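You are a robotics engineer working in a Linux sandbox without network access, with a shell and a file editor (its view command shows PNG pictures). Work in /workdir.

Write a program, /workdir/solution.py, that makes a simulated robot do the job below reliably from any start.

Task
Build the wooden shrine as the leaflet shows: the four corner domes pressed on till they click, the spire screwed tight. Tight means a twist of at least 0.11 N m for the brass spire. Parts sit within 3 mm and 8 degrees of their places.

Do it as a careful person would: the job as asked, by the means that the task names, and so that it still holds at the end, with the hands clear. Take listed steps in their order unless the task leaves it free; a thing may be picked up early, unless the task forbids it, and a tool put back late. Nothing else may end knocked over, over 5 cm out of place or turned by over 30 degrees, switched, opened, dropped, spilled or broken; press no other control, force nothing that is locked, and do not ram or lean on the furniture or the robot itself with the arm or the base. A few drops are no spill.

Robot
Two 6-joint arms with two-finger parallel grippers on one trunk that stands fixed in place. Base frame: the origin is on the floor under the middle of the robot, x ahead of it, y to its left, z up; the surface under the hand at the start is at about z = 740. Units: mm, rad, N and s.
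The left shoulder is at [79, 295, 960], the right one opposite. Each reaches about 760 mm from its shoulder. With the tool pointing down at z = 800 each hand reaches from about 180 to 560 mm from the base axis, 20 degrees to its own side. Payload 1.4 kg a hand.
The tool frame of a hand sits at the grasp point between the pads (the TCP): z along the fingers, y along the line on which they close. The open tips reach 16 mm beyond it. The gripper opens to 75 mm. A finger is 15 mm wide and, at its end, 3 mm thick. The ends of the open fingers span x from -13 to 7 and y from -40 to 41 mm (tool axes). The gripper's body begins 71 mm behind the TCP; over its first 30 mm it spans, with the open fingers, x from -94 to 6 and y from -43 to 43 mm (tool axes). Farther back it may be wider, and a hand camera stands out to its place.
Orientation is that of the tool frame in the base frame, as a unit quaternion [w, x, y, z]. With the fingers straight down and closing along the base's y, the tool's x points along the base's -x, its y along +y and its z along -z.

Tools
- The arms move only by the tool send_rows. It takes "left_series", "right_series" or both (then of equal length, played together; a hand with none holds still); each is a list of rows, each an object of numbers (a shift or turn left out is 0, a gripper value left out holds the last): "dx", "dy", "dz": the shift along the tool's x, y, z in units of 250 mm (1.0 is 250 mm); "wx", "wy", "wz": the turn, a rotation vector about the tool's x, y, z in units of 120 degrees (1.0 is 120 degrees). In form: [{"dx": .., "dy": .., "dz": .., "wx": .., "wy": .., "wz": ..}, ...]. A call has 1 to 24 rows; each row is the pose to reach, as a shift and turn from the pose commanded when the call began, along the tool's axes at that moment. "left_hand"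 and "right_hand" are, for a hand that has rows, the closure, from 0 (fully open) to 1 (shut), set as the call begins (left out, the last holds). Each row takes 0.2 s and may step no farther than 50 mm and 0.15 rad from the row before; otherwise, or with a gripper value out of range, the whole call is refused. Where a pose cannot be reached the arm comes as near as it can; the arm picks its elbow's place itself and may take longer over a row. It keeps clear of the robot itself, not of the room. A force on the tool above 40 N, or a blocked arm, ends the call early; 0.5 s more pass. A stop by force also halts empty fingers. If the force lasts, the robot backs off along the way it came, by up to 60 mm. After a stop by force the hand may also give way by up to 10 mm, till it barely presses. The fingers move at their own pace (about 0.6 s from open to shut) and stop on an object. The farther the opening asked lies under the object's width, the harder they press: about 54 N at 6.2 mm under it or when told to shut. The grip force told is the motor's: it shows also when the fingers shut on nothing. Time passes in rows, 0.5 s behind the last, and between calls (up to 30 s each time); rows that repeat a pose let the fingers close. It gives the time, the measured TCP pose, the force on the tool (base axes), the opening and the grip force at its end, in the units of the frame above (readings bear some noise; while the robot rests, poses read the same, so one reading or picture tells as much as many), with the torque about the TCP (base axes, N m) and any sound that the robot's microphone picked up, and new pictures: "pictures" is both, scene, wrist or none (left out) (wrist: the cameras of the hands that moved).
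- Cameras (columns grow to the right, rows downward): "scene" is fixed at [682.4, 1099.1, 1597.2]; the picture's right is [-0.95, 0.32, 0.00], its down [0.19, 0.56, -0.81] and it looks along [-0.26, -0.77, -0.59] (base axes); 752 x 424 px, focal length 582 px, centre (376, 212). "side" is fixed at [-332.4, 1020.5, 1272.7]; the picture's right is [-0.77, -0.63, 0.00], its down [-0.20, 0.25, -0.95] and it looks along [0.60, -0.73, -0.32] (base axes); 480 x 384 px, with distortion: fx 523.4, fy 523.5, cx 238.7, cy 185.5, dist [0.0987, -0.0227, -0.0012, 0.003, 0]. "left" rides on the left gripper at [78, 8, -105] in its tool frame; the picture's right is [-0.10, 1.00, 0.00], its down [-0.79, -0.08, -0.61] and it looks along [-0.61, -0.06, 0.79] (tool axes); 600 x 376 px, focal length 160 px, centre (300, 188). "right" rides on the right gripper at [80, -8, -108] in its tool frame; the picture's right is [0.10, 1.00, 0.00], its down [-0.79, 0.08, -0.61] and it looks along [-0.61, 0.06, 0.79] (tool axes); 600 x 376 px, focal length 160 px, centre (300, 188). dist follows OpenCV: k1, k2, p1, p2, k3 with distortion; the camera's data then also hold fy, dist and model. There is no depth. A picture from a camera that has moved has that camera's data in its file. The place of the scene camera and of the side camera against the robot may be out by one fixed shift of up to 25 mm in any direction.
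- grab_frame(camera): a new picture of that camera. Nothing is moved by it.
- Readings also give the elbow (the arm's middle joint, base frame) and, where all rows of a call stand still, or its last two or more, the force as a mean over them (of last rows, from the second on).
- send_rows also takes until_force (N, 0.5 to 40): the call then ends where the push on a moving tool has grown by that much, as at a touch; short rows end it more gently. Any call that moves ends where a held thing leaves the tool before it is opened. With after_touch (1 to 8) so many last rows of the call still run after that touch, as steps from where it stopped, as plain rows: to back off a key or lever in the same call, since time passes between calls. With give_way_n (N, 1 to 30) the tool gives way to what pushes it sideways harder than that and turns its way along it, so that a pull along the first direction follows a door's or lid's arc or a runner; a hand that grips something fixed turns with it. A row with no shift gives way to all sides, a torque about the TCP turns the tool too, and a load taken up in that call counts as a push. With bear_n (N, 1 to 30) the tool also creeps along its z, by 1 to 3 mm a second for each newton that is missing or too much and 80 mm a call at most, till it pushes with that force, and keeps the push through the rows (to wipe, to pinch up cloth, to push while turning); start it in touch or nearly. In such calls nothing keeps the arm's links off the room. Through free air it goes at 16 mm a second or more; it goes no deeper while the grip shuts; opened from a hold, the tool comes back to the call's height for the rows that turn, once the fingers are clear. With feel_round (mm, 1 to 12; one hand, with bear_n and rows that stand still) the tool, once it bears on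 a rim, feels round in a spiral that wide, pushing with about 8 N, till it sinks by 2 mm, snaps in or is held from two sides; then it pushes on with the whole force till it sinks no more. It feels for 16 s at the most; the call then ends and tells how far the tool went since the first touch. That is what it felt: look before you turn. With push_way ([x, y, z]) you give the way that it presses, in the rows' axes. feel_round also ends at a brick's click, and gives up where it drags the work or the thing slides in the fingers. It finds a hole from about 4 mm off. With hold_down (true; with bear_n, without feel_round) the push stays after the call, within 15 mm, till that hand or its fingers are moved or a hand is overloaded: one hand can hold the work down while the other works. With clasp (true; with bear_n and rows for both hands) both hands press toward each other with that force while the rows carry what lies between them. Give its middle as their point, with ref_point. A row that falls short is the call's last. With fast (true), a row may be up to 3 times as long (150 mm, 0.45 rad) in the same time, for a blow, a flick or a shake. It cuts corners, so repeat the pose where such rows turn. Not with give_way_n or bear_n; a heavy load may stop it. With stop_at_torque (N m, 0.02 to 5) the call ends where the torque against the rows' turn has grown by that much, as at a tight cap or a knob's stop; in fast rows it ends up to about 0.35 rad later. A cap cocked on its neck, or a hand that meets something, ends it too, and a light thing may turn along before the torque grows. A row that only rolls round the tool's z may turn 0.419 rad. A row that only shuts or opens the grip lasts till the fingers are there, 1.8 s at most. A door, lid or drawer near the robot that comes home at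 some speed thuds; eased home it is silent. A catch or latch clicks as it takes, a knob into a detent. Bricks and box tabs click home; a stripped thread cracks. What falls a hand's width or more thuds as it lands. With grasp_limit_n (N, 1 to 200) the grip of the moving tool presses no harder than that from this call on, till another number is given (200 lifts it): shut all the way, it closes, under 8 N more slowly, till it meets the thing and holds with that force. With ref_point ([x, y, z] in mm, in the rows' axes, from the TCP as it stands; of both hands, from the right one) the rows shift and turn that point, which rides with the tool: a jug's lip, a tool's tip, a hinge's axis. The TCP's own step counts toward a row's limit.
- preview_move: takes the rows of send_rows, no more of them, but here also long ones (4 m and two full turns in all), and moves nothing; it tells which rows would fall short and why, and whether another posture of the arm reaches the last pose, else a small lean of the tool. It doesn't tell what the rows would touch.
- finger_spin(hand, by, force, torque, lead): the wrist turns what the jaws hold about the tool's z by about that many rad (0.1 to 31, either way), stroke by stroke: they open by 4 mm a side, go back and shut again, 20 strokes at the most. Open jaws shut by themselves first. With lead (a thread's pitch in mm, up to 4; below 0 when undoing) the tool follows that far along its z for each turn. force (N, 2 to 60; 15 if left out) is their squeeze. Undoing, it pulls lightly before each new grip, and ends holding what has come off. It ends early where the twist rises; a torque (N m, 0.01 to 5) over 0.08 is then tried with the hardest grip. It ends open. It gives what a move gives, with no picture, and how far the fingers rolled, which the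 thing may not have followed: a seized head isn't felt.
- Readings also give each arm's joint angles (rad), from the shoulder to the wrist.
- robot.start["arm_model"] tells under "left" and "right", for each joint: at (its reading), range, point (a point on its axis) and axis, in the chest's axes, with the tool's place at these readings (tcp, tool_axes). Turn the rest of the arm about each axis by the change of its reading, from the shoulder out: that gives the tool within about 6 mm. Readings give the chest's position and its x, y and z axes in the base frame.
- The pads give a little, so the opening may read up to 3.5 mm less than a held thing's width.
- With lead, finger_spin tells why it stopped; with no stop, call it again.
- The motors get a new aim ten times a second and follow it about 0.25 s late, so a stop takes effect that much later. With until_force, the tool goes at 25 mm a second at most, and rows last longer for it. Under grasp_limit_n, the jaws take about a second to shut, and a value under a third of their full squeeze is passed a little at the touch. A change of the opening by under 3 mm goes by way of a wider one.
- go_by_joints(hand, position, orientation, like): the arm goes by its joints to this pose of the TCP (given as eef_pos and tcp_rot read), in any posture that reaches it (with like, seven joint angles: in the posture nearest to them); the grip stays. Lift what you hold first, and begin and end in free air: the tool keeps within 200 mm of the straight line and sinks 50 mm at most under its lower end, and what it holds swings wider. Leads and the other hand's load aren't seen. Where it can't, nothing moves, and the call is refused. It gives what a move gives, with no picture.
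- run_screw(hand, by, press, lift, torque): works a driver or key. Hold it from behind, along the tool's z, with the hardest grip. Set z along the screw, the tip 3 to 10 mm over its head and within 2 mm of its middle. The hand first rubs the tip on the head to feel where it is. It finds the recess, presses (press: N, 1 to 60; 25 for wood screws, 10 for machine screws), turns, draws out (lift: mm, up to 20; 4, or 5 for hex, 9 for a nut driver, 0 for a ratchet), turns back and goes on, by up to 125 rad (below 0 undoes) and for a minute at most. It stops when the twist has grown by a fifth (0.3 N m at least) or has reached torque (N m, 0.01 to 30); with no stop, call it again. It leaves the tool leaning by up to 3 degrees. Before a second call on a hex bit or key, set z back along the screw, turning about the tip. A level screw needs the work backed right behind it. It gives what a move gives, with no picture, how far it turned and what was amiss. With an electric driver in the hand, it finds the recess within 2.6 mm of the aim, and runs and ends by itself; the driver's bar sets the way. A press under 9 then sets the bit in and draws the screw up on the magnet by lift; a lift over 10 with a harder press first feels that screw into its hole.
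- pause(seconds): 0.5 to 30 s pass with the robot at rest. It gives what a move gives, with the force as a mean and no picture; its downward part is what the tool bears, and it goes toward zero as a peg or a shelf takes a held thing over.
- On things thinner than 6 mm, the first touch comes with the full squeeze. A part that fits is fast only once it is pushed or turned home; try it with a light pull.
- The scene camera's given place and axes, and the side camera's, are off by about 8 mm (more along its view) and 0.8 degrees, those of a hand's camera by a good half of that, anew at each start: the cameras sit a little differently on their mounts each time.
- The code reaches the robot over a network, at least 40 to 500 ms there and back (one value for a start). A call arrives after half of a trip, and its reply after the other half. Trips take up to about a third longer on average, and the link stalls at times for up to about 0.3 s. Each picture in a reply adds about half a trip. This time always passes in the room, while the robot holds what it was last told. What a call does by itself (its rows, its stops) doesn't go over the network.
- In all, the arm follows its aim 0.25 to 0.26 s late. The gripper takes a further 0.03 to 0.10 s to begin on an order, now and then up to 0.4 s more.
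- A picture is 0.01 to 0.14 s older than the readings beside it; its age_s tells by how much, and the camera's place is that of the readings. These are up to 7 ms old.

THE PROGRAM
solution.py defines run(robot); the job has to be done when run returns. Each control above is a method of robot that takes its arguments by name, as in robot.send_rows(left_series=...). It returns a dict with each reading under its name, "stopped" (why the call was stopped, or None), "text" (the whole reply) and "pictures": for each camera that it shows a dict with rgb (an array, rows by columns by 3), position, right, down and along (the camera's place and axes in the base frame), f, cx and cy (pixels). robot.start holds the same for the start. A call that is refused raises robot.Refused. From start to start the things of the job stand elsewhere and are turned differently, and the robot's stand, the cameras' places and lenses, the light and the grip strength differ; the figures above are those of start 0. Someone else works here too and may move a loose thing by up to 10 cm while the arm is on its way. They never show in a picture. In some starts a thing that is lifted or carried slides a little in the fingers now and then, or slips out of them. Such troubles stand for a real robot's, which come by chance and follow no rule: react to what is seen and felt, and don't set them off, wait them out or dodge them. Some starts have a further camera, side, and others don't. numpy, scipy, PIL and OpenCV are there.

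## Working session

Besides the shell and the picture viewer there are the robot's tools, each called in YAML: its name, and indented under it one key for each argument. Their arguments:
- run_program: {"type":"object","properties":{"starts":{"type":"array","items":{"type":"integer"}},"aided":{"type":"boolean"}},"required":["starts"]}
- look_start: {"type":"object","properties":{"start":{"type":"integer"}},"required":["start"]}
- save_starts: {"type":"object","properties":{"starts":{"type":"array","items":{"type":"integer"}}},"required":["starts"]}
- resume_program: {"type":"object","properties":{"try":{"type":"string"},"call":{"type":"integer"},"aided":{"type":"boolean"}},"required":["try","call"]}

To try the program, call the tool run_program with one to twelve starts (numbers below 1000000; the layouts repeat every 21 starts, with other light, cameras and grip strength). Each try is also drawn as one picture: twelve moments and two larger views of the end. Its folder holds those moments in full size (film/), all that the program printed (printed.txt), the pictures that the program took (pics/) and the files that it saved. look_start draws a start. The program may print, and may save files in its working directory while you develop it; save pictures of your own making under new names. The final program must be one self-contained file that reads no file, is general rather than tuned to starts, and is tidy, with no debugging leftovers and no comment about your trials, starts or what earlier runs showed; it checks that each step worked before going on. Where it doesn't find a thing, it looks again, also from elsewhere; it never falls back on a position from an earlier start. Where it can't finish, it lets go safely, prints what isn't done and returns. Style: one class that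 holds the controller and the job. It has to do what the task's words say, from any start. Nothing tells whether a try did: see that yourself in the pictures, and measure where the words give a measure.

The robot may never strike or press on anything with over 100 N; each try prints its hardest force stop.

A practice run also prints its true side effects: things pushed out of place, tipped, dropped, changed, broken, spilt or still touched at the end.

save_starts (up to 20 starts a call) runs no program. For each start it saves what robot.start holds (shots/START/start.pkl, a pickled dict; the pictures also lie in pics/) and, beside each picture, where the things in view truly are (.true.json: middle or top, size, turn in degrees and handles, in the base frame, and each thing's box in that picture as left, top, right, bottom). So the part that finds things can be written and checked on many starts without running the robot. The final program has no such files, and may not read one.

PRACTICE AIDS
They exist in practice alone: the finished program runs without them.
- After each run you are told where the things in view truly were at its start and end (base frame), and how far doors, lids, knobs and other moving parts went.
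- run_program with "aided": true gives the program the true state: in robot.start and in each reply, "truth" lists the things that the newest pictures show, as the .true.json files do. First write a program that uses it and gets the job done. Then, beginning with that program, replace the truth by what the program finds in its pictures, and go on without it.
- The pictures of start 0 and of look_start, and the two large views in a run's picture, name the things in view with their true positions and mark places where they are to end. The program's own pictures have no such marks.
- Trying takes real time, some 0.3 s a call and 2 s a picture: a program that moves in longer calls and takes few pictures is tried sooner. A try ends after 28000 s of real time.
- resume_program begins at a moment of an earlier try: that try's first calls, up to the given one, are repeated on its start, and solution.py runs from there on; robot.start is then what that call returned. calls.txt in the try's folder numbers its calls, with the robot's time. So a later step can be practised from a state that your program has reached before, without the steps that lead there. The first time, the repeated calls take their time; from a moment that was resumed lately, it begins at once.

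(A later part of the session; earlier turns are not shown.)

```bash
cd /workdir/dev; cat src/e_find.py; cat src/f_plan.py
```

```text
    # Finding things.

    def floor(self, point):
        return TABLE + BOARD_HEIGHT * (self.board.local is None or self.beyond_board(point) < 0)

    def decks(self):
        """The tops of the plinth and the roof, on which a fallen part may land too: their poses and half sizes."""
        return [(self.place(thing) @ pose(Z * top), half) for thing, top, half in
                ((self.plinth, 34, (84, 82)), (self.roof, 12, (67, 78))) if thing.local is not None]

    def support(self, point):
        """The height of whatever a small part at this point lies on."""
        return max([self.floor(point)] + [deck[2, 3] for deck, half in self.decks() if point[2] > deck[2, 3]
                                          and (np.abs(moved(inverse(deck), point)[:2]) < half).all()])

    def resting(self, sort, place):
        """The flat way of lying or standing that is nearest to a pose."""
        rest = max((rest @ about(Z, step * 15 * DEG) for rest in sort.rests
                    for step in range(0, ROUND, 1 if sort.symmetry == ROUND else 6 if sort.symmetry == 4 else 12)),
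                   key=lambda rest: rest[2, :3] @ place[2, :3])
        middle = moved(place, sort.shape.middle)
        level = pose(middle, np.cross(place[:3, :3] @ rest[2, :3], Z)) @ pose(-middle) @ place
        height = self.floor(middle) if sort.shape.radius > 100 else self.support(middle)
        return pose(Z * (height - moved(level, sort.blocks)[..., 2].min())) @ level

    def on_edge(self, sort, place):
        beyond = self.beyond_board(moved(place, sort.shape.points))
        return beyond.min() < 3 and beyond.max() > -3

    def lies_flat(self, sort, place):
        return not self.on_edge(sort, place) and place[2, :3] @ self.resting(sort, place)[2, :3] > 0.98

    def identify(self, views, sort, point, reach, spreads, skip=None):
        """Tries all ways in which a part can rest near a point, and gives the best fit. Odd ways count for less."""
        def rated(place, shift, spin, oddness):
            found = fit(views, sort.shape, place, level_spread(sort.shape, place, shift, spin), skip)
            found.score -= oddness + 0.15 * (place[2, 2] < -0.9) + 0.01 * np.clip(found.surprise - 12, 0, 20)
            found.score, found.views = found.score * found.size / (found.size + 15), views
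            return found

        guesses, fits = [], [record(score=0, size=0)]
        for rest in sort.rests:
            period = 360 // sort.symmetry if abs(rest[2, 2]) > 0.9 else 360
            yaws = range(-18, 19, 6) if sort in (STOCKED_RACKS, LEAFLET) else range(0, period, 15)
            trials = [sweep(views[:3], sort.shape, pose(point, Z * yaw * DEG) @ rest, reach, skip) for yaw in yaws]
            if sort.symmetry == ROUND:
                trials = [trial for i, trial in enumerate(trials) if trials[i - 1][0] <= trial[0] >= (trials * 2)[i + 1][0]]
            guesses += sorted(trials, key=lambda trial: -trial[0])[:6 if sort in (PLINTH, ROOF) else 2]
        for _, place in sorted(guesses, key=lambda guess: -guess[0])[:6]:
            fits += [rated(place, shift, spin, 0.06 * number) for number, (shift, spin) in enumerate(spreads)]
        best = max(fits, key=lambda each: each.score)
        finalists = [best]
        if sort.symmetry == ROUND and 0.45 < best.score < 0.75:
            finalists.append(rated(tumble(views[:2], sort.shape, best.place), 2, 8, 0.1))
        if sort is ROOF and best.score:
            finalists.append(rated(best.place @ about(Z, np.pi), 2, 0.5, 0))
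        for found in finalists if best.score and len(views) > 1 else ():
            spread = level_spread(sort.shape, found.place, 1.5, 0.4)
            singles = [fit([view], sort.shape, found.place, spread, skip) for view in views]
            found.score = (found.score + 2 * sum(one.score * one.size for one in singles) / (found.size + 15)) / 3
        return max(finalists, key=lambda each: each.score)

    def views_of(self, point, views, skip=None):
        """The views that show a point clearly, the nearest first."""
        good = []
        for view in views:
            offset = point - self.refresh(view).camera[:3, 3]
            pixel = project(view, offset @ view.camera[:3, :3])
            if (np.abs(pixel - view.centre) < view.centre - 12).all():
                bodies = [pair for index, pair in view.bodies.items() if index != skip]
                if cast(bodies, view.camera[:3, 3], unit(offset)[None])[0][0] > norm(offset) - 10:
                    good.append((norm(offset), view))
        return [view for _, view in sorted(good, key=lambda pair: pair[0])]

    def table_area(self):
        spots = moved(self.board.local, [(x, y, 0) for x, y in product(*TABLE_REACH.T)])[:, :2]
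        return np.array([spots.min(0), spots.max(0)])

    def register(self, thing, place, views=()):
        """Takes a thing into the filter where it was found. Away from the board's edge, it will lie flat."""
        flat = thing is self.board or self.lies_flat(thing.kind, place)
        if flat and thing is not self.board:
            place = self.resting(thing.kind, place)
        rise, tilt = (0.3, 0.15) if flat else (1.5, 1.5)
        self.assume(thing, None, place, level_spread(thing.kind.shape, place, (4, 4, rise), (tilt, tilt, 3)))
        for view in views:
            self.track(view, thing)

    def sight_plinth(self, arm):
        """Searches till one picture shows the plinth whole and beyond doubt."""
        area = np.array([[200, -650], [800, 550]])
        points = [np.array([x, y, TABLE + 40]) for x, y in product((450, 330), (-60, 120, -240))] * 2
        lead = None if self.plinth.local is None else self.middle(self.plinth)
        for number, point in enumerate(points):
            point, lead = point if lead is None else lead, None
            way = (-0.4, 0.25 * arm.side, 1) + self.random.normal(0, 0.2 * bool(number), 3)
            self.face(point, 330, way, self.plinth, arm, 0.4 * (-1) ** number)
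            view = self.snap(arm)
            spots = stains([view], [DARK], TABLE + 40, 150, area, self.plinth.index)[:3]
            for spot, nearer in product(sorted(spots, key=lambda spot: norm(spot - point)), (0, 0.08, -0.08)):
                foot = spot - 31 * Z + nearer * (view.camera[:3, 3] - spot)
                found = self.identify([view], PLINTH, foot, 45, [((8, 8, 12), (3, 3, 6))], self.plinth.index)
                if found.score > 0.78 - 0.01 * number and found.size > 450:
                    return view, found.place
                lead = spot if found.score > 0.6 else lead
        raise RuntimeError('the plinth was not found')

    def calibrate(self, arm):
        """Shows the plinth to an arm's camera in several postures."""
        view, place = self.sight_plinth(arm)
        if self.plinth.local is None:
            level = self.resting(PLINTH, place)
            self.assume(self.plinth, None, level, level_spread(PLINTH.shape, level, (60, 60, 3), (1.5, 1.5, 10)))
        self.track(view, self.plinth, place)
        for x, y, roll in ((-0.7, 0.3, 0), (-0.4, 0.6, 0.9), (-0.1, 0.1, 1.4), (-0.5, -0.2, -0.7), (-0.2, 0.3, -1.4)):
            self.face(self.middle(self.plinth), 300, (x, y * arm.side, 1), self.plinth, arm, roll * arm.side)
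            view = self.snap(arm)
            guess = sweep([view], PLINTH.shape, self.plinth.local, 30, self.plinth.index)[1]
            self.track(view, self.plinth, guess, 0.75)
            self.views.append(view)

    def find_big(self, thing, sort, points, reach, spreads, enough):
        best = record(score=enough, place=None)
        for point in points:
            views = self.views_of(point + 25 * Z, self.views, thing.index)[:4]
            best = max(best, self.identify(views, sort, point, reach, spreads, thing.index), key=lambda each: each.score)
            if best.score > enough + 0.15:
                break
        if best.place is None:
            for point in points[:2]:
                self.inspect(point + 25 * Z, 300, (-0.6, 0, 1) + self.random.normal(0, 0.3, 3))
            raise RuntimeError(f'the {sort.name} was not found')
        return best

    def find_board(self):
        beside = np.array([490, self.middle(self.plinth)[1] - 260, TABLE])
        for x, way in ((-80, (-0.3, 0.4, 1)), (0, (-0.8, 0, 1)), (60, (-0.5, -0.3, 1))):
            self.inspect(beside + x * X, 330, way)
        points = beside + np.outer([0, 110, -110], Y)
        found = self.find_big(self.board, STOCKED_RACKS, points, 80, [((6, 6, 5), (1.5, 1.5, 3))], 0.35)
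        middle = moved(found.place, BOARD.shape.middle)
        place = pose((*middle[:2], TABLE), twist(found.place)[3:] * Z) @ BOARD.rests[0]
        for part, step in zip(self.parts, STEPS):
            if step[4]:
                self.assume(part, self.board, pose(step[4]), spread_about(np.eye(4), 0.5, 1.5))
        self.register(self.board, place, found.views)

    def find_slab(self, thing, materials, height):
        spots = stains([self.refresh(view) for view in self.views], materials, TABLE + height, 140, self.table_area(),
                       thing.index)[:3]
        points = [np.r_[spot[:2], self.floor(spot)] for spot in spots]
        found = self.find_big(thing, thing.kind, points, 40, [((6, 6, 0.5), (0.3, 0.3, 6)), ((6, 6, 4), (3, 3, 6))], 0.4)
        self.register(thing, found.place, found.views)

    def find_leaflet(self):
        points = moved(self.board.local, [(290, -40, 0), (290, 60, 0), (290, -140, 0)])
        found = self.find_big(self.leaflet, LEAFLET, points, 70, [((8, 8, 1), (0.5, 1, 3))], 0.25)
        self.assume(self.leaflet, None, found.place, np.eye(6))

    def scan_table(self):
        for number, y in enumerate(range(-440, 441, 220)):
            for x in (-110, 150)[::(-1) ** number]:
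                point = moved(self.board.local, (x, y, 0)) + self.random.normal(0, (15, 15, 0))
                self.inspect(point, 280, (-0.15 if x < 0 else -0.3, -0.2 * (-1) ** number, 1))

    def close_views(self, spot):
        """Near pictures of a spot from two sides. Those that are lacking are taken."""
        near = [view for view in self.views_of(spot, self.views) if norm(view.camera[:3, 3] - spot) < 215]
        inward = unit((self.arms[int(spot[1] < 0)].shoulder[:3, 3] - spot) * (1, 1, 0))
        for side in (1, -1):
            way = unit(Z + 0.6 * inward + 0.7 * side * np.cross(Z, inward))
            if not any(unit(view.camera[:3, 3] - spot) @ way > 0.9 for view in near):
                self.inspect(spot, 160, way)
        return self.views_of(spot, self.views)[:4]

    def patches(self, materials, size):
        """Patches of these materials that nothing known explains, on the table and then on the decks."""
        views = [self.refresh(view) for view in self.views]
        yield stains(views, materials, TABLE + 20, size, self.table_area())
        for deck, _ in self.decks():
            spots = stains(views, materials[-1:], deck[2, 3] + 14, size, deck[:2, 3] + [[-130], [130]])
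            yield [spot for spot in spots if self.support(spot) == deck[2, 3]]

    def find_small(self, materials, size):
        """Looks closely at unexplained patches of these materials till the missing parts are matched to them."""
        wanted = [part for part in self.parts if part.kind.material in materials]
        spreads = [((4, 4, 1), (0.5, 0.5, 8)), ((4, 4, 5), (9, 9, 8))]
        sightings = []

        def missing():
            return {part.kind.name: part for part in wanted if part.local is None}

        def vacant(point):
            return all(norm(self.middle(part) - point) > 22 for part in self.parts if part.local is not None)

        def accept(needed):
            for found, sort in sorted(sightings, key=lambda sighting: -sighting[0].score):
                if found.score > needed and sort.name in missing() and vacant(moved(found.place, sort.shape.middle)):
                    self.register(missing()[sort.name], found.place, found.views)

        for spots in self.patches(materials, size) if missing() else ():
            for spot in filter(vacant, spots[:2 * sum(part.local is None for part in wanted) + 2]):
                views, point = self.close_views(spot), np.r_[spot[:2], self.support(spot)]
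                for part in missing().values():
                    reach = max(size / 2, 0.6 * part.kind.shape.radius)
                    sightings.append((self.identify(views, part.kind, point, reach, spreads), part.kind))
                accept(0.66)
                if not missing():
                    return
            accept(0.55)
        accept(0.5)

    def find_parts(self):
        if self.roof.local is None:
            self.find_slab(self.roof, [LIGHT, DARK], 21)
        self.unknown_height = 45
        for materials, size in (([DARK, RED], 45), ([LIGHT], 60), ([BRASS], 25)):
            self.find_small(materials, size)

    def revisit(self, part, parent, local):
        """Looks from two sides at a place where a part last was, and sees whether it stands in a socket there."""
        body, spread = part.kind.shape, spread_about(np.eye(4), 1.2, 1.5)
        for side in (0.7, -0.7):
            self.inspect(moved(self.place(parent) @ local, body.middle), 240, (-0.6, side, 1))
        if parent and sum(fit([view], body, self.place(parent) @ local, spread).score for view in self.views[-2:]) > 1.05:
            self.assume(part, parent, local, spread)

    def search(self, wanted):
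        """Looks for missing parts, first where they last were and then all over the table."""
        try:
            for everywhere in [False] * any(part.haunts for part in wanted) + [True] * 2:
                if all(part.local is not None for part in wanted):
                    break
                self.unknown_height, self.views = 100, []
                if everywhere:
                    self.scan_table()
                for part in wanted:
                    for haunt in part.haunts:
                        if part.local is None:
                            self.revisit(part, *haunt)
                self.find_parts()
        finally:
            self.unknown_height = 0
            for part in wanted:
                part.haunts = []

    # Planning.

    def reach_costs(self, sort, places, rises):
        """How awkward each hold is for each arm with the part at each place; infinite where it is out of reach."""
        tools = places[:, None] @ sort.holds
        leans = np.arctan2(-tools[..., 2, 0], -tools[..., 2, 2])
        place, hold = np.nonzero((tools[..., 2, 2] < 0.1) & (moved(tools, (102, 0, -98))[..., 2] > TABLE))
        tools, costs = tools[place, hold], np.full((len(places), 2, len(sort.holds)), np.inf)
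        stations = tools, pose(np.outer(np.broadcast_to(rises, len(places)), Z))[place] @ tools
        for number, arm in enumerate(self.arms if len(tools) else ()):
            room = np.min([joint_room(self.angles_for(arm, station)) for station in stations], 0)
            cost = sort.costs[hold] + 0.8 * (leans[place, hold] - 15 * DEG) ** 2 + (0.25 / room) ** 2
            cost += sum(3 * ramp(norm(moved(tools, EYE) - snag), 120, 30) for snag in self.snags)
            costs[place, number, hold] = np.where(room > 0.06, cost, np.inf)
        return costs

    def add_crowding(self, costs, part, place, rise, *absent):
        """Adds to the costs at one place how near each hold brings the arm to other things."""
        blocks = self.obstacles(part, *absent)
        for row, arm in zip(costs, self.arms):
            hold = np.nonzero(np.isfinite(row))[0]
            for lift, back in ((1.5, 0), (7, 0), (4, 25), (4, 50), (rise, 0)):
                if len(hold):
                    tools = pose(Z * lift) @ place @ part.kind.holds[hold] @ pose(-Z * back)
                    body = self.arm_blocks(arm, self.angles_for(arm, tools), part.kind.widths[hold] + JAW_ROOM)
                    gap = np.minimum(gaps(body[:, :6], blocks, 25) / 2, clearance(body[:, :10], blocks, 12.5))
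                    row[hold] += np.where(gap > 0.8, (3 / gap) ** 2, np.inf)
                    hold = hold[gap > 0.8]

    def hold_costs(self, part, place, rise, *absent):
        costs = self.reach_costs(part.kind, place[None], rise)[0]
        self.add_crowding(costs, part, place, rise, *absent)
        return costs

    def free_places(self, part, shunned):
        """Random poses in which the part could be set down flat, well clear of other things and of a shunned spot."""
        sort = part.kind
        spots = self.random.uniform([235, -1, 0], [520, 1, 0], (6000, 3))
        spots[:, 1] = spots[:, 1] * 120 + spots[:, 1] ** 3 * 360
        spots[:, 2] = self.floor(spots)
        steady = 2 if sort.symmetry == ROUND else len(sort.rests)
        rests = np.array(sort.rests)[self.random.integers(-1, steady, len(spots)).clip(int(sort is PILLAR))]
        places = pose(spots, np.outer(self.random.uniform(-np.pi, np.pi, len(spots)), Z)) @ rests
        body = moved(places, sort.blocks)
        beyond = self.beyond_board(body)
        good = ((beyond.max((1, 2)) < -6) | (beyond.min((1, 2)) > 8)) & self.on_table(body, 12).all((1, 2))
        if shunned is not None:
            good &= norm(body - shunned).min((1, 2)) > 180
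        blocks = self.obstacles(part)
        blocks = blocks[blocks[..., 2].max(1) > TABLE + BOARD_HEIGHT + 4]
        return places[good][gaps(body[good], blocks, 16) > 15][:200]

    def plan(self, part, step, shunned=None):
        """The first leg of the best way to a step's place. With a spot to shun, it ends on the table away from that."""
        sort, base = part.kind, self.place(step.base)
        places = np.array([self.place(part), base @ step.goal])
        if sort is not PLINTH and not (sort in PLATES and part.parent):
            places = np.concatenate([places, self.free_places(part, shunned)])
        rises = np.r_[20, step.depth + 6, np.full(len(places) - 2, 20)]
        for count in (2, len(places)):
            costs, checked = self.reach_costs(sort, places[:count], rises[:count]), set()
            costs += self.random.uniform(0, part.failures, costs.shape[1:])
            costs[1] += (7 if sort.symmetry == ROUND else 3) * ramp((places[1] @ sort.holds)[:, 2, 2], -0.55, 0)
            costs[2:] += (5 if sort in TIERS else 1.5) * (places[2:count, 2:3, 2:3] < 0.9)
            best = by_family(sort, costs).reshape(count, -1)
            legs = np.array([(row + best).min(1) + LEG_COST for row in best])
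            while True:
                if shunned is not None:
                    legs[0, 1] = legs[1, 0] = np.inf
                totals, before = dijkstra(legs, indices=1, return_predecessors=True)
                way = [0]
                while before[way[-1]] >= 0:
                    way.append(before[way[-1]])
                if checked >= set(way):
                    break
                for stop in set(way) - checked:
                    self.add_crowding(costs[stop], part, places[stop], rises[stop])
                    best[stop] = by_family(sort, costs[stop]).ravel()
                    legs[stop] = legs[:, stop] = (best[stop] + best).min(1) + LEG_COST
                    checked.add(stop)
            if totals[0] < (2 * LEG_COST + 3 if count < len(places) else np.inf):
                number, family = divmod((best[0] + best[way[1]]).argmin(), best.shape[1] // 2)
                take, give = (np.where(sort.families == family, costs[stop, number], np.inf).argmin() for stop in way[:2])
                goal = places[way[1]] @ sort.holds[give] @ inverse(sort.holds[take])
                return record(arm=self.arms[number], hold=sort.holds[take], width=sort.widths[take], cost=totals[0],
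                              opening=sort.widths[take] + JAW_ROOM * (2 if sort is SCREEN else 1),
                              step=step if way[1] == 1 else None, goal=inverse(base) @ goal if way[1] == 1 else goal)
        return None

    def slides(self, part):
        """How a fingertip can shift a lying part: pushed at a side or round by one end, or pulled by the hole in its top."""
        block = moved(self.place(part), part.kind.blocks[0])
        middle, halves = block.mean(0), (block[[1, 3, 4]] - block[0]) / 2
        short, long, up = sorted(halves, key=lambda half: (abs(unit(half)[2]) > 0.7, norm(half)))
        for way in moved(about(Z, np.arange(ROUND) * 15 * DEG), 10 * X) if part.kind in TIERS else ():
            yield middle + up * np.sign(up[2]) - 2 * Z, pose(np.outer(np.arange(16), way)), 3
        for side in short, -short, long, -long:
            yield middle + side + 5 * unit(side) + Z, pose(np.outer(np.arange(-1, 7), -10 * unit(side * [1, 1, 0]))), 0
        for side, end in product((short, -short), (long, -long)):
            pivot, spin = middle - 0.6 * end, Z * np.sign(np.cross(side, end)[2]) * 8 / norm(end)
            tip = middle + side + 5 * unit(side) + 0.75 * end + Z
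            yield tip, pose(pivot, np.outer(np.arange(-1, 2 / norm(spin)), spin)) @ pose(-pivot), 0

    def strokes(self, part):
        """The slides of a part, of each length for which they stay clear. Heights count tenfold, so low steps stop it too."""
        sort, start, tall = part.kind, self.place(part), np.array([1, 1, 10])
        blocks, lifted = self.obstacles(part) * tall, pose(Z * (13 if self.on_edge(sort, start) else 5))
        least = min(gaps(moved(lifted @ start, sort.blocks)[None] * tall, blocks, 4)[0] - 0.5, 3)
        for tip, motions, force in self.slides(part):
            body = moved(lifted @ motions @ start, sort.blocks)
            room = gaps(body * tall, blocks, 30)
            free = (room > least - 6 * (not force)) & self.on_table(body, 12).all((1, 2))
            for count in range(3, np.r_[free[1:], False].argmin() + 2):
                yield record(tips=moved(motions[:count], tip), places=motions[:count] @ start, force=force, room=room[count - 1])

    def rake_posture(self, part, stroke):
        """Adds to a stroke the arm, and the pose of its shut hand, that can best lead a fingertip along it."""
        yaws, leans, rolls = np.array(list(product(range(-180, 180, 10), range(0, 80, 5), range(-90, 91, 30)))).T * DEG
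        turns = about(Z, yaws) @ about(Y, -leans) @ DOWN @ about(Z, rolls)
        points = FINGERTIPS[moved(turns, FINGERTIPS)[..., 2].argmin(1)]
        marks = [0, len(stroke.tips) // 2, -1]
        stations = pose(np.r_[stroke.tips[marks], stroke.tips[:1] + 25 * Z])[:, None] @ turns @ pose(-points)
        blocks, own, options = self.obstacles(part), moved(self.place(part), part.kind.blocks), []
        for arm in self.arms:
            angles = self.angles_for(arm, stations)
            room = joint_room(angles).min(0)
            for i in np.argsort(-room)[:min((room > 0.04).sum(), 300)]:
                body = self.arm_blocks(arm, angles[:, i], 0)
                beside = stroke.force or (gaps(body[:1], own, 3)[0] > 2
                                          and gaps(body[2:3], moved(stroke.places[-1], part.kind.blocks), 0)[0] > -8)
                if beside and clearance(body + 7 * Z, blocks, 10).min() > 8:
                    options.append(((0.25 / room[i]) ** 2 + leans[i] ** 2, arm, stations[0, i], points[i]))
        if options:
            _, stroke.arm, stroke.tool, stroke.point = min(options, key=lambda option: option[0])
        return bool(options)

    def plan_rake(self, part):
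        """A stroke that brings a part to where a hold reaches it, or else nearer to a shoulder or end-on to it."""
        def remoteness(place):
            ways = np.array([place[:2, 3] - arm.shoulder[:2, 3] for arm in self.arms])
            return (norm(ways) - 60 * np.abs(unit(ways) @ place[:2, 1])).min()

        strokes = list(self.strokes(part))
        if not strokes:
            return None
        costs = self.reach_costs(part.kind, np.array([stroke.places[-1] for stroke in strokes]), 20)
        costs += np.array([len(stroke.tips) / 10 + self.random.uniform(0, part.failures) for stroke in strokes])[:, None, None]
        best = np.argsort(costs.min((1, 2)))[:150]
        for i in best:
            self.add_crowding(costs[i], part, strokes[i].places[-1], 20)
        direct = [strokes[i] for i in sorted(best, key=lambda i: costs[i].min()) if np.isfinite(costs[i].min())]
        limit = remoteness(self.place(part)) - 22
        nearer = sorted((stroke for stroke in strokes if stroke.room > 12 and 450 < remoteness(stroke.places[-1]) < limit),
                        key=lambda stroke: remoteness(stroke.places[-1]) + len(stroke.tips))
        return next((stroke for stroke in direct[:30] + nearer[:30] if self.rake_posture(part, stroke)), None)
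```

```bash
cd /workdir/dev; cat src/d_core.py
```

```text
# What the filter holds for an arm: each link's misplacement, the joints' sag and play, and the camera's mount.
LINK_ERRORS, SAG, BACKLASH, PLAY, MOUNT = slice(0, 36), slice(36, 42), slice(42, 48), slice(48, 54), slice(54, 60)
PLAY_SPREAD = np.array([0.12, 0.035, 0.035, 0.05, 0.05, 0.05]) * DEG
ARM_SPREAD = np.concatenate(
    [np.r_[10, 4, 4, DEG, DEG, DEG]]
    + [np.r_[1.2, 1.2, 1.2, (0.25 + axis * offset) * DEG] for axis, offset in zip(AXES[1:], (1, 1, 3, 3, 3))]
    + [np.array([0.01, 0.05, 0.05, 0.5, 0.8, 0.8]) * DEG, np.full(6, 0.08 * DEG), PLAY_SPREAD,
       np.r_[4, 4, 9, np.full(3, 0.45 * DEG)]])
ROW_KEYS, ROW_UNITS = ('dx', 'dy', 'dz', 'wx', 'wy', 'wz'), np.repeat([250, 120 * DEG], 3)
TRAIL = np.array([0.14, 0.3, 0.22, 0.18, 0.24, 0.2]) * DEG
STIFFNESS = np.array([80, 80, 80, 11, 11, 11]) * 1000.0
STRETCHED = -0.82
TUCKED = np.array([0, -0.15, -0.05, -0.15, 0, 0])
STANDOFF = pose(-50 * Z)
JAW_ROOM = 12
ROOF_WEIGHT = 1.5
LOOSE_GRIP = 5
THREAD, PITCH, TIGHT_TWIST, BEARING = 6 * np.pi, 1, 0.2, 8
LEG_COST = 5
PATIENCE = 3


class ShrineBuilder:
    """The controller and the job. A step that goes wrong raises RuntimeError and is taken up again."""

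    def __init__(self, robot):
        self.robot = robot
        self.things = []
        self.views = []
        self.snags = []
        self.snaps = self.pops = 0
        self.random = np.random.default_rng(0)
        self.arms = [self.new_arm('left', 1, 0), self.new_arm('right', -1, len(ARM_SPREAD))]
        self.plinth, self.board, self.leaflet = (self.new_thing(sort) for sort in (PLINTH, BOARD, LEAFLET))
        self.parts = [self.new_thing(step[0]) for step in STEPS]
        self.roof = next(part for part in self.parts if part.kind is ROOF)
        self.steps = [record(kind=sort, base=self.roof if base is ROOF else self.plinth, goal=goal, depth=depth,
                             part=None, done=False, turned=0, searches=0) for sort, base, goal, depth, _ in STEPS]
        self.covariance = np.diag(np.r_[ARM_SPREAD, ARM_SPREAD, np.ones(6 * len(self.things))] ** 2)
        self.unknown_height = 190
        self.read(robot.start)
        for arm in self.arms:
            arm.aim = arm.reading
            arm.mount = inverse(arm.reading) @ picture_pose(robot.start['pictures'][arm.name])

    @staticmethod
    def new_arm(name, side, index):
        return record(name=name, side=side, index=index, shoulder=pose((60, 300 * side, 960)), held=None, leg=None,
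                      errors=np.zeros(len(ARM_SPREAD)), settled=np.zeros(6), trim=np.zeros(6), ground=None, engaged=False)

    def new_thing(self, sort):
        thing = record(index=2 * len(ARM_SPREAD) + 6 * len(self.things), kind=sort, parent=None, local=None,
                       failures=0, haunts=[])
        self.things.append(thing)
        return thing

    def other(self, arm):
        return self.arms[arm is self.arms[0]]

    # Where things are.

    def chain(self, arm, angles):
        """The true pose of the tool at these joint readings, and how it hangs on the filter's state."""
        torques = gravity_torques(angles)
        leaning = np.tanh(torques / 0.05)
        angles = angles + arm.errors[SAG] * torques + arm.errors[BACKLASH] * leaning + arm.errors[PLAY]
        errors = arm.errors[LINK_ERRORS].reshape(6, 6)
        frame, links = arm.shoulder, []
        for link, joint in zip(pose(LINKS + errors[:, :3], errors[:, 3:]), pose(spin=AXES * angles[:, None])):
            links.append(adjoint(frame @ link))
            frame = frame @ link @ joint
        joints = np.transpose([link[:, 3:] @ axis for link, axis in zip(links, AXES)])
        slopes = np.zeros((6, len(self.covariance)))
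        slopes[:, arm.index:arm.index + PLAY.stop] = np.hstack(links + [joints * torques, joints * leaning, joints])
        return frame @ FLANGE, slopes

    def tool(self, arm):
        return self.chain(arm, arm.angles)[0]

    def camera(self, arm, angles):
        place, slopes = self.chain(arm, angles)
        place = place @ arm.mount @ pose(*arm.errors[MOUNT].reshape(2, 3))
        slopes[:, arm.index:][:, MOUNT] = adjoint(place)
        return place, slopes

    def locate(self, thing):
        if thing is None:
            return np.eye(4), np.zeros((6, len(self.covariance)))
        if thing in self.arms:
            return self.chain(thing, thing.angles)
        place, slopes = self.locate(thing.parent)
        place = place @ thing.local
        slopes[:, thing.index:thing.index + 6] = adjoint(place)
        return place, slopes

    def place(self, thing):
        return self.locate(thing)[0]

    def middle(self, thing):
        return moved(self.place(thing), thing.kind.shape.middle)

    def known(self):
        return [thing for thing in self.things if thing.local is not None]

    def assume(self, thing, parent, local, spread):
        """Starts the estimate of a thing afresh, as a pose on a hand, on another thing or in the room."""
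        own = slice(thing.index, thing.index + 6)
        thing.parent, thing.local = parent, local
        self.covariance[own] = self.covariance[:, own] = 0
        self.covariance[own, own] = spread

    def doubt(self, thing, spread):
        own = slice(thing.index, thing.index + 6)
        self.covariance[own, own] += spread

    def leeway(self, thing):
        """The ways in which a thing may have moved unseen: by sliding in the fingers, in its socket, or by a nudge."""
        if thing.parent in self.arms:
            rock = 3 if thing.kind.symmetry == ROUND else 0.7
            return spread_about(inverse(thing.local) @ pose(PAD), (4, 0.4, 4), (rock, 6, rock))
        if thing.parent is not None:
            return spread_about(np.eye(4), (0.6, 0.6, 2), 1.2 + 3 * Y * (thing.kind is SCREEN))
        if thing in (self.plinth, self.board, self.roof):
            return level_spread(thing.kind.shape, thing.local, (5, 5, 0.5), (0.4, 0.4, 2.5))
        rise, tilt = (0.7, 1) if self.lies_flat(thing.kind, thing.local) else (2.5, 5)
        return level_spread(thing.kind.shape, thing.local, (3.5, 3.5, rise), (tilt, tilt, 6))

    def settle(self, arm, angles):
        """The joints' play is forgotten as the arm moves."""
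        keep = np.exp(-norm(angles - arm.settled) / np.array([0.03, 0.15, 0.15, 0.15, 0.15, 0.15]))
        own = np.arange(arm.index + PLAY.start, arm.index + PLAY.stop)
        arm.settled = angles
        arm.errors[PLAY] *= keep
        self.covariance[own] *= keep[:, None]
        self.covariance[:, own] *= keep
        self.covariance[own, own] += (1 - keep ** 2) * PLAY_SPREAD ** 2

    def refresh(self, view):
        """Brings a view's camera pose and bodies up to what is known now."""
        self.settle(view.arm, view.angles)
        view.camera = self.camera(view.arm, view.angles)[0]
        view.bodies = {thing.index: (thing.kind.shape, self.place(thing)) for thing in self.known()}
        view.bodies.update({arm.index: (hand, self.chain(arm, angles)[0]) for arm, angles, hand in view.hands})
        return view

    def backing(self, view, thing, place):
        """How well the parts that stand on a thing show where they would be with the thing at this pose."""
        spread = spread_about(np.eye(4), 0.7, 0.5)
        fits = [fit([view], part.kind.shape, place @ part.local, spread, part.index) for part in self.parts if part.parent is thing]
        return sum(found.score * found.size for found in fits) / (sum(found.size for found in fits) + 30)

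    def track(self, view, thing, guess=None, needed=0):
        """Fits a thing in a view and feeds the filter. Gives the fit's score, or None if too little of it shows."""
        self.refresh(view)
        body = thing.kind.shape
        place, slopes = self.locate(thing)
        slopes = adjoint(inverse(place)) @ (slopes - self.camera(view.arm, view.angles)[1])
        distance = norm(moved(place, body.middle) - view.camera[:3, 3])
        spread = slopes @ self.covariance @ slopes.T + spread_about(pose(body.middle), distance / 900, 0.12)
        start = place if guess is None else guess
        found = fit([view], body, start, spread, thing.index)
        if found.size < 25:
            return None
        if found.score < (0.85 if thing.parent is self.other(view.arm) else 0.6) or found.surprise > 20:
            leeway = self.leeway(thing)
            other = fit([view], body, start, spread + leeway, thing.index)
            if (other.size > 25 and (body.radius < 100 or other.size > 200 and other.surprise < 18)
                    and other.score > max(other.needed, found.score + (0.12 if found.surprise < 30 else -0.02))
                    and self.backing(view, thing, other.place) >= self.backing(view, thing, found.place) - 0.02):
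                self.doubt(thing, leeway)
                found, spread = other, spread + leeway
        if found.score > max(needed, found.needed):
            change = twist(inverse(place) @ found.place)
            left = inverse(inverse(spread) + found.information) + np.diag(np.repeat([1, 1e-5], 3)) * (0.04 * norm(change)) ** 2
            gain = self.covariance @ slopes.T @ inverse(spread)
            self.covariance -= gain @ (spread - left) @ gain.T
            self.covariance = (self.covariance + self.covariance.T) / 2
            change = gain @ change
            for arm in self.arms:
                arm.errors += change[arm.index:arm.index + len(ARM_SPREAD)]
            for each in self.known():
                each.local = each.local @ pose(*change[each.index:each.index + 6].reshape(2, 3))
        return found.score

    def follow(self, view, thing):
        """Takes up the new place of a big thing if the view clearly shows that it has been shoved aside."""
        body = thing.kind.shape
        guess = max((sweep([view], body, thing.local @ about(Z, yaw * DEG), 105, thing.index) for yaw in (0, -12, 12)),
                    key=lambda trial: trial[0])[1]
        found = fit([view], body, guess, level_spread(body, guess, (10, 10, 2.5), (1, 1, 6)), thing.index)
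        if found.score < 0.68 or found.size < 300 or found.surprise > 30:
            return None
        self.register(thing, found.place)
        return self.track(view, thing)

    # Looking.

    def snap(self, arm):
        """Takes a picture with a hand's camera. A stretched arm is first given time to come to rest."""
        if arm.angles[2] < STRETCHED - 0.04:
            self.send(arm, [arm.aim] * 8)
        picture = self.robot.grab_frame(camera=arm.name)['pictures'][arm.name]
        self.note_reading(arm, picture_pose(picture) @ inverse(arm.mount))
        hands = [(each, each.angles, solid(body + fingers(each.opening - 2) + fingers(each.opening + 4)))
                 for each, body in ((arm, RAIL), (self.other(arm), RAIL + PALM))]
        view = self.refresh(record(arm=arm, angles=arm.angles, hands=hands, rgb=np.asarray(picture['rgb']),
                                   focal=picture['f'], centre=np.array([picture['cx'], picture['cy']]) - 0.5))
        pixels = np.mgrid[4:view.rgb.shape[1]:12, 4:view.rgb.shape[0]:12].reshape(2, -1).T
        rays, eye = sight_lines(view, pixels), view.camera[:3, 3]
        spots = eye + rays * (eye[2] - TABLE) / np.maximum(-rays[:, 2:], 1e-3)
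        bare = np.isinf(cast(view.bodies.values(), eye, rays)[0]) & self.on_table(spots)
        if bare.sum() > 60 or arm.ground is None:
            colours = cv2.blur(view.rgb, (5, 5))[pixels[bare, 1], pixels[bare, 0]] + 1.0
            arm.ground = np.median(colours / colours[:, 1:2], 0)
        view.maps, view.sharpness = colour_maps(view.rgb, arm.ground), sharpness(view.rgb)
        return view

    def look(self, arm, *things):
        """Takes a picture, updates the big things and the given ones, and gives the scores of the latter."""
        view = self.snap(arm)
        scores = {}
        for thing in (self.plinth, self.board, self.roof, *things):
            if thing.local is not None and thing.index not in scores:
                self.doubt(thing, self.leeway(thing) * (0.07 if thing in things else 0.02) ** 2)
                if thing in things or norm(self.middle(thing) - view.camera[:3, 3]) < 520:
                    score = self.track(view, thing)
                    if thing in (self.plinth, self.roof) and thing.parent is None and (score or 1) < 0.35:
                        score = self.follow(view, thing) or score
                    scores[thing.index] = score
        self.views = self.views[-45:] + [self.refresh(view)]
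        return [scores[thing.index] for thing in things]

    def on_table(self, spots, margin=0):
        if self.board.local is None:
            return (np.abs(spots[..., :2] - [500, -50]) < [250, 480]).all(-1)
        spots = moved(inverse(self.board.local), spots)[..., :2]
        return ((spots > TABLE_REACH[0] + margin) & (spots < TABLE_REACH[1] - margin)).all(-1)

    def beyond_board(self, spots):
        return (np.abs(moved(inverse(self.board.local), spots)[..., :2]) - BOARD_HALF).max(-1)

    # Moving.

    @staticmethod
    def note_reading(arm, reading):
        arm.reading = reading
        arm.angles = joint_angles(inverse(arm.shoulder) @ reading)

    def read(self, reply):
        for arm in self.arms:
            spin = Rotation.from_quat(np.roll(reply[arm.name + '_tcp_rot'], -1)).as_rotvec()
            self.note_reading(arm, pose(reply[arm.name + '_eef_pos'], spin))
            arm.opening = reply[arm.name + '_opening']
            arm.force, arm.torque = np.array(reply[arm.name + '_contact_force']), np.array(reply[arm.name + '_torque'])
        heard = ' '.join(line for line in reply['text'].splitlines() if line.startswith('heard'))
        self.snaps += heard.count('snap')
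        self.pops += heard.count('pop')

    def order(self, control, **arguments):
        try:
            reply = control(**arguments)
        except self.robot.Refused as refusal:
            raise RuntimeError(f'a move was refused: {refusal}') from refusal
        self.read(reply)
        return reply

    def reset_aim(self, arm):
        """Makes the present pose the commanded one, from which the next rows count."""
        arm.aim, arm.trim = arm.reading, np.zeros(6)
        self.order(self.robot.go_by_joints, hand=arm.name, position=arm.aim[:3, 3].tolist(),
                   orientation=np.roll(Rotation.from_matrix(arm.aim[:3, :3]).as_quat(), 1).tolist())

    def send(self, arm, aims, opening=None, **options):
        """Sends the arm through poses given as it reads them. Strides too long for a row are split."""
        if opening is not None:
            options[arm.name + '_hand'] = float(np.clip(1 - opening / 75, 0, 1))
        aims = np.concatenate([between(a, b, 48, 0.145) for a, b in zip([arm.aim, *aims], aims)])
        for start in range(0, len(aims), 24):
            chunk = aims[start:start + 24]
            rows = [dict(zip(ROW_KEYS, (twist(inverse(arm.aim) @ aim) / ROW_UNITS).tolist())) for aim in chunk]
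            reply = self.order(self.robot.send_rows, **{arm.name + '_series': rows}, **options)
            arm.aim = arm.reading if reply['stopped'] else chunk[-1]
            if reply['stopped']:
                raise RuntimeError(reply['stopped'])
            if 'hand out of reach' in reply['text']:
                self.reset_aim(arm)
                raise RuntimeError('the arm falls short')

    def grip(self, arm, opening, force=200):
        self.send(arm, [arm.aim] * 2, opening, grasp_limit_n=force)

    def readings_for(self, arm, tool):
        """The pose that the arm reads when its tool truly is at the given one."""
        reading = arm.shoulder @ link_frames(self.angles_for(arm, tool))[-1]
        for _ in range(3):
            reading = reading @ inverse(self.chain(arm, joint_angles(inverse(arm.shoulder) @ reading))[0]) @ tool
        return reading

    def guide(self, arm, tools, point, force):
        """Leads the tool through true poses while a point on it bears down with a force.

        Each joint's aim runs ahead by its friction, and by what the joint gives under the force.
        """
        angles = joint_angles(inverse(arm.shoulder) @ self.readings_for(arm, tools[-1]) @ inverse(tools[-1]) @ tools)
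        frames = link_frames(angles[-1])
        push = Z * (force - ROOF_WEIGHT * (arm.held is self.roof))
        torques = [frame[:3, :3] @ axis @ np.cross(push, moved(frames[-1], point) - frame[:3, 3])
                   for frame, axis in zip(frames, AXES)]
        leads = [np.zeros(6)]
        for stride in np.diff(angles, axis=0, prepend=[arm.angles]):
            leads.append(np.clip(leads[-1] + 1.5 * stride, -TRAIL, TRAIL))
        self.send(arm, arm.shoulder @ link_frames(angles + leads[1:] + arm.trim + torques / STIFFNESS)[-1])
        return angles[-1] - arm.angles

    def glide(self, arm, tool, point=PAD, force=0, pace=12):
        """Goes straight to a pose by so many mm a row, and gives by how much the joints fall short."""
        return self.guide(arm, between(self.tool(arm), tool, pace, 0.08), point, force)

    def steer(self, arm, tool, point=PAD, within=1.5, tries=3):
        """Goes to a pose through free air, and trims the joints' aims till a point on the tool is where it should be."""
        for _ in range(tries):
            miss = twist(pose(-point) @ inverse(self.tool(arm)) @ tool @ pose(point))
            if norm(tool[:3, :3] @ miss[:3] * [1, 1, 0.6]) < within and norm(miss[3:]) < 0.7 * within * DEG:
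                break
            arm.trim = np.clip(arm.trim + 0.6 * self.glide(arm, tool, point), -2 * DEG, 2 * DEG)

    @staticmethod
    def rough_model(arm):
        """The shoulder's true pose and the offsets of the joints, which is all that planning needs."""
        errors = arm.errors[LINK_ERRORS].reshape(6, 6)
        return arm.shoulder @ pose(errors[0, :3], errors[0, 3:]), np.r_[0, (errors[1:, 3:] * AXES[1:]).sum(1)]

    def angles_for(self, arm, tools):
        shoulder, offsets = self.rough_model(arm)
        return joint_angles(inverse(shoulder) @ tools) - offsets

    def arm_blocks(self, arm, angles, opening):
        """The blocks that the arm and its load fill, for each of some postures."""
        shoulder, offsets = self.rough_model(arm)
        frames = [shoulder @ frame for frame in link_frames(angles + offsets)]
        jaws = corners(fingers(0))
        apart = np.multiply.outer(np.broadcast_to(opening, len(angles)), Y / 2)
        blocks = [moved(frames[2], FOREARM), moved(frames[3], WRIST), moved(frames[6], corners(PALM)),
                  moved(frames[6] @ pose(apart), jaws[:2]), moved(frames[6] @ pose(-apart), jaws[2:])]
        if arm.held:
            blocks.append(moved(frames[6] @ arm.held.local, arm.held.kind.blocks))
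        return np.concatenate(blocks, 1)

    def bulk(self, arm):
        """The room that an arm takes up as it stands, with the berth that the robot keeps around its elbow."""
        frames = link_frames(arm.angles)
        return np.concatenate([self.arm_blocks(arm, arm.angles[None], arm.opening)[0]]
                              + [moved(arm.shoulder @ frame, berth) for frame, berth in zip(frames[1:], BERTHS)])

    def obstacles(self, *skipped):
        blocks = [BENCH] + [moved(self.place(thing), thing.kind.blocks) for thing in self.known()
                            if thing not in skipped and thing.parent not in self.arms]
        blocks += [moved(self.place(parent) @ local, part.kind.blocks) for part in self.parts for parent, local in part.haunts]
        blocks.append(UNSEEN_ROOM if self.leaflet.local is None else moved(self.board.local, ROOM))
        if self.unknown_height:
            blocks.append(corners(box(GROUND, 0, TABLE + self.unknown_height, 400, 900, 600)))
        return np.concatenate(blocks)

    def route(self, arm, goal, opening):
        """Postures that lead to the goal with room to spare, by way of raised or drawn-in ones if need be."""
        blocks = np.concatenate([self.obstacles(), self.bulk(self.other(arm))])
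        ends = np.array([arm.angles, goal])
        bodies = self.arm_blocks(arm, ends, opening)
        room = clearance(bodies, blocks, 40)
        checked = {}

        def free(a, b):
            key = a.tobytes() + b.tobytes()
            if key not in checked:
                path = self.arm_blocks(arm, np.linspace(a, b, int(np.abs(b - a).max() / 0.03) + 2), opening)
                away = [norm(path - body).max((1, 2)) for body in bodies]
                need = np.min([gap - 0.3 * abs(gap) - 1 + 0.12 * way for gap, way in zip(room, away)], 0)
                checked[key] = (clearance(path, blocks, 25) >= np.minimum(need, 22)).all()
            return checked[key]

        def stops(angles, extra):
            tucked = np.r_[angles[0], TUCKED[1:5], angles[5]]
            raised = joint_angles(pose(np.outer([30, 70, 120, 180], Z)) @ link_frames(angles)[-1])
            options = [angles, *raised[joint_room(raised) > 0.05]]
            options += [start + (tucked - start) * share for start in options[::2] for share in (0.2, 0.5, 1, 1.3)]
            options += [angles - lift * np.eye(6)[1] for lift in (0.15, 0.35)]
            return options + list(angles + self.random.normal([0, -0.2, 0, 0, 0, 0], 0.15, (extra, 6)))

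        for extra in (0, 40):
            paths = [np.array([ends[0], a, b, ends[1]]) for a, b in product(*[stops(end, extra) for end in ends])]
            for path in sorted(paths, key=lambda path: norm(np.diff(path, axis=0) * [2, 2, 2, 1, 1, 1]).sum()):
                if joint_room(path[1:]).min() > -0.01 and free(*path[:2]) and free(*path[2:]) and free(*path[1:3]):
                    return path
        raise RuntimeError('no free way for the arm')

    def swing(self, arm, goal, opening=None):
        path = self.route(arm, goal, max(arm.opening, opening or 0))
        if norm(arm.aim[:3, 3] - arm.reading[:3, 3]) < 25:
            path[0] = joint_angles(inverse(arm.shoulder) @ arm.aim)
        fine = np.concatenate([np.linspace(a, b, 200) for a, b in zip(path, path[1:])])
        tools = link_frames(fine)[-1]
        ways = inverse(tools[:-1]) @ tools[1:]
        rows = np.maximum(norm(ways[:, :3, 3]) / 45, Rotation.from_matrix(ways[:, :3, :3]).magnitude() / 0.135)
        rows /= np.minimum(0.3 + 0.6 * np.minimum(np.cumsum(rows), rows.sum() - np.cumsum(rows)), 1)
        clock = np.r_[0, np.cumsum(rows)]
        ticks = np.linspace(0, clock[-1], int(clock[-1]) + 2)[1:]
        angles = np.transpose([np.interp(ticks, clock, joint) for joint in fine.T])
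        arm.trim = np.zeros(6)
        self.send(arm, arm.shoulder @ link_frames(angles)[-1], opening)

    def park(self, arm):
        rest = TUCKED + [0.3 * arm.side, 0, 0, 0, 0, 0]
        if norm(arm.angles - rest) > 0.1:
            self.swing(arm, rest)

    def within_reach(self, arm, tool):
        """The pose itself, or else the same with the least lean about the pads that the arm can reach."""
        pad = moved(tool, PAD)
        axis = unit(np.cross(pad - arm.shoulder[:3, 3], Z))
        tools = pose(pad, np.outer(np.arange(20) * DEG, axis)) @ pose(-pad) @ tool
        return tools[np.minimum(joint_room(self.angles_for(arm, tools)), 0.05).argmax()]

    def roomiest(self, arm, tools, opening, enough):
        """The first of some poses that leaves the arm enough room, or else the one that leaves it most."""
        angles = self.angles_for(arm, tools)
        room = gaps(self.arm_blocks(arm, angles, opening), self.obstacles(), enough)
        return tools[np.where(joint_room(angles) > 0.03, room, -np.inf).argmax()]

    def travel(self, arm, tool, opening=None):
        """Parks the idle arm and goes to a pose. If this arm bars the other's way, it is drawn in first."""
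        if not self.other(arm).held:
            try:
                self.park(self.other(arm))
            except RuntimeError:
                self.park(arm)
                self.park(self.other(arm))
        self.swing(arm, joint_angles(inverse(arm.shoulder) @ self.readings_for(arm, self.within_reach(arm, tool))), opening)

    def face(self, point, distance, way, thing=None, only=None, roll=None):
        """Brings a free hand's camera to where it sees a point, as nearly from the given way as it can.

        Next to a busy hand, it shuts its fingers and may look sideways, so as to come nearer.
        """
        busy = [arm for arm in self.arms if arm.held]
        glances, opening = ((0, -0.8, 0.8, -1.25, 1.25), 4) if busy else ((0,), 75)
        yaws, leans, reaches, glances = np.array(list(product(
            range(-180, 180, 15), range(-10, 80, 10), (1, 1.2, 1.5, 2, 2.5), glances))).T
        turns = pose(point, np.outer(yaws * DEG, Z)) @ about(Y, -leans * DEG) @ DOWN
        bodies = [(each.kind.shape, self.place(each)) for each in self.known() if each is not thing]
        bodies += [(solid(PALM + fingers(arm.opening)), self.tool(arm)) for arm in busy]
        options = []
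        for arm in [only] if only else [arm for arm in self.arms if not arm.held]:
            spots = 0.88 * distance * reaches[:, None] * (np.outer(glances, X) - 0.53 * Y + Z)
            tools = turns @ pose(-moved(arm.mount, spots))
            angles, back = self.angles_for(arm, tools), unit((tools @ arm.mount)[:, :3, 3] - point)
            hidden = sum(np.isfinite(cast(bodies, point + shift, back)[0]) for shift in 10 * np.array([X, Y, -X, -Y]))
            costs = 3 * norm(back - unit(np.asarray(way))) + 3 * reaches + 0.7 * hidden + 0.25 * norm(angles - arm.angles)
            costs += 0 if roll is None else 2 * np.abs(angles[:, 5] - roll)
            best = np.argsort(costs)
            best = best[(joint_room(angles[best]) > 0.1) & (angles[best, 2] > STRETCHED)][:800]
            if len(best):
                body = self.arm_blocks(arm, angles[best], opening)
                clear = clearance(body, self.obstacles(), 30) > 20
                for each in busy:
                    clear &= gaps(body, self.bulk(each), 55) > 50
                options += [(costs[i], arm, tools[i]) for i in best[clear][:9:4]]
        for _, arm, tool in sorted(options, key=lambda option: option[0]):
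            with suppress(RuntimeError):
                self.travel(arm, tool, opening)
                return arm
        return None

    def inspect(self, point, distance, way, *things):
        """Looks at a point from another place, if there is one to look from."""
        arm = self.face(point, distance, way, *things[:1])
        return self.look(arm, *things) if arm else [None] * len(things)
```

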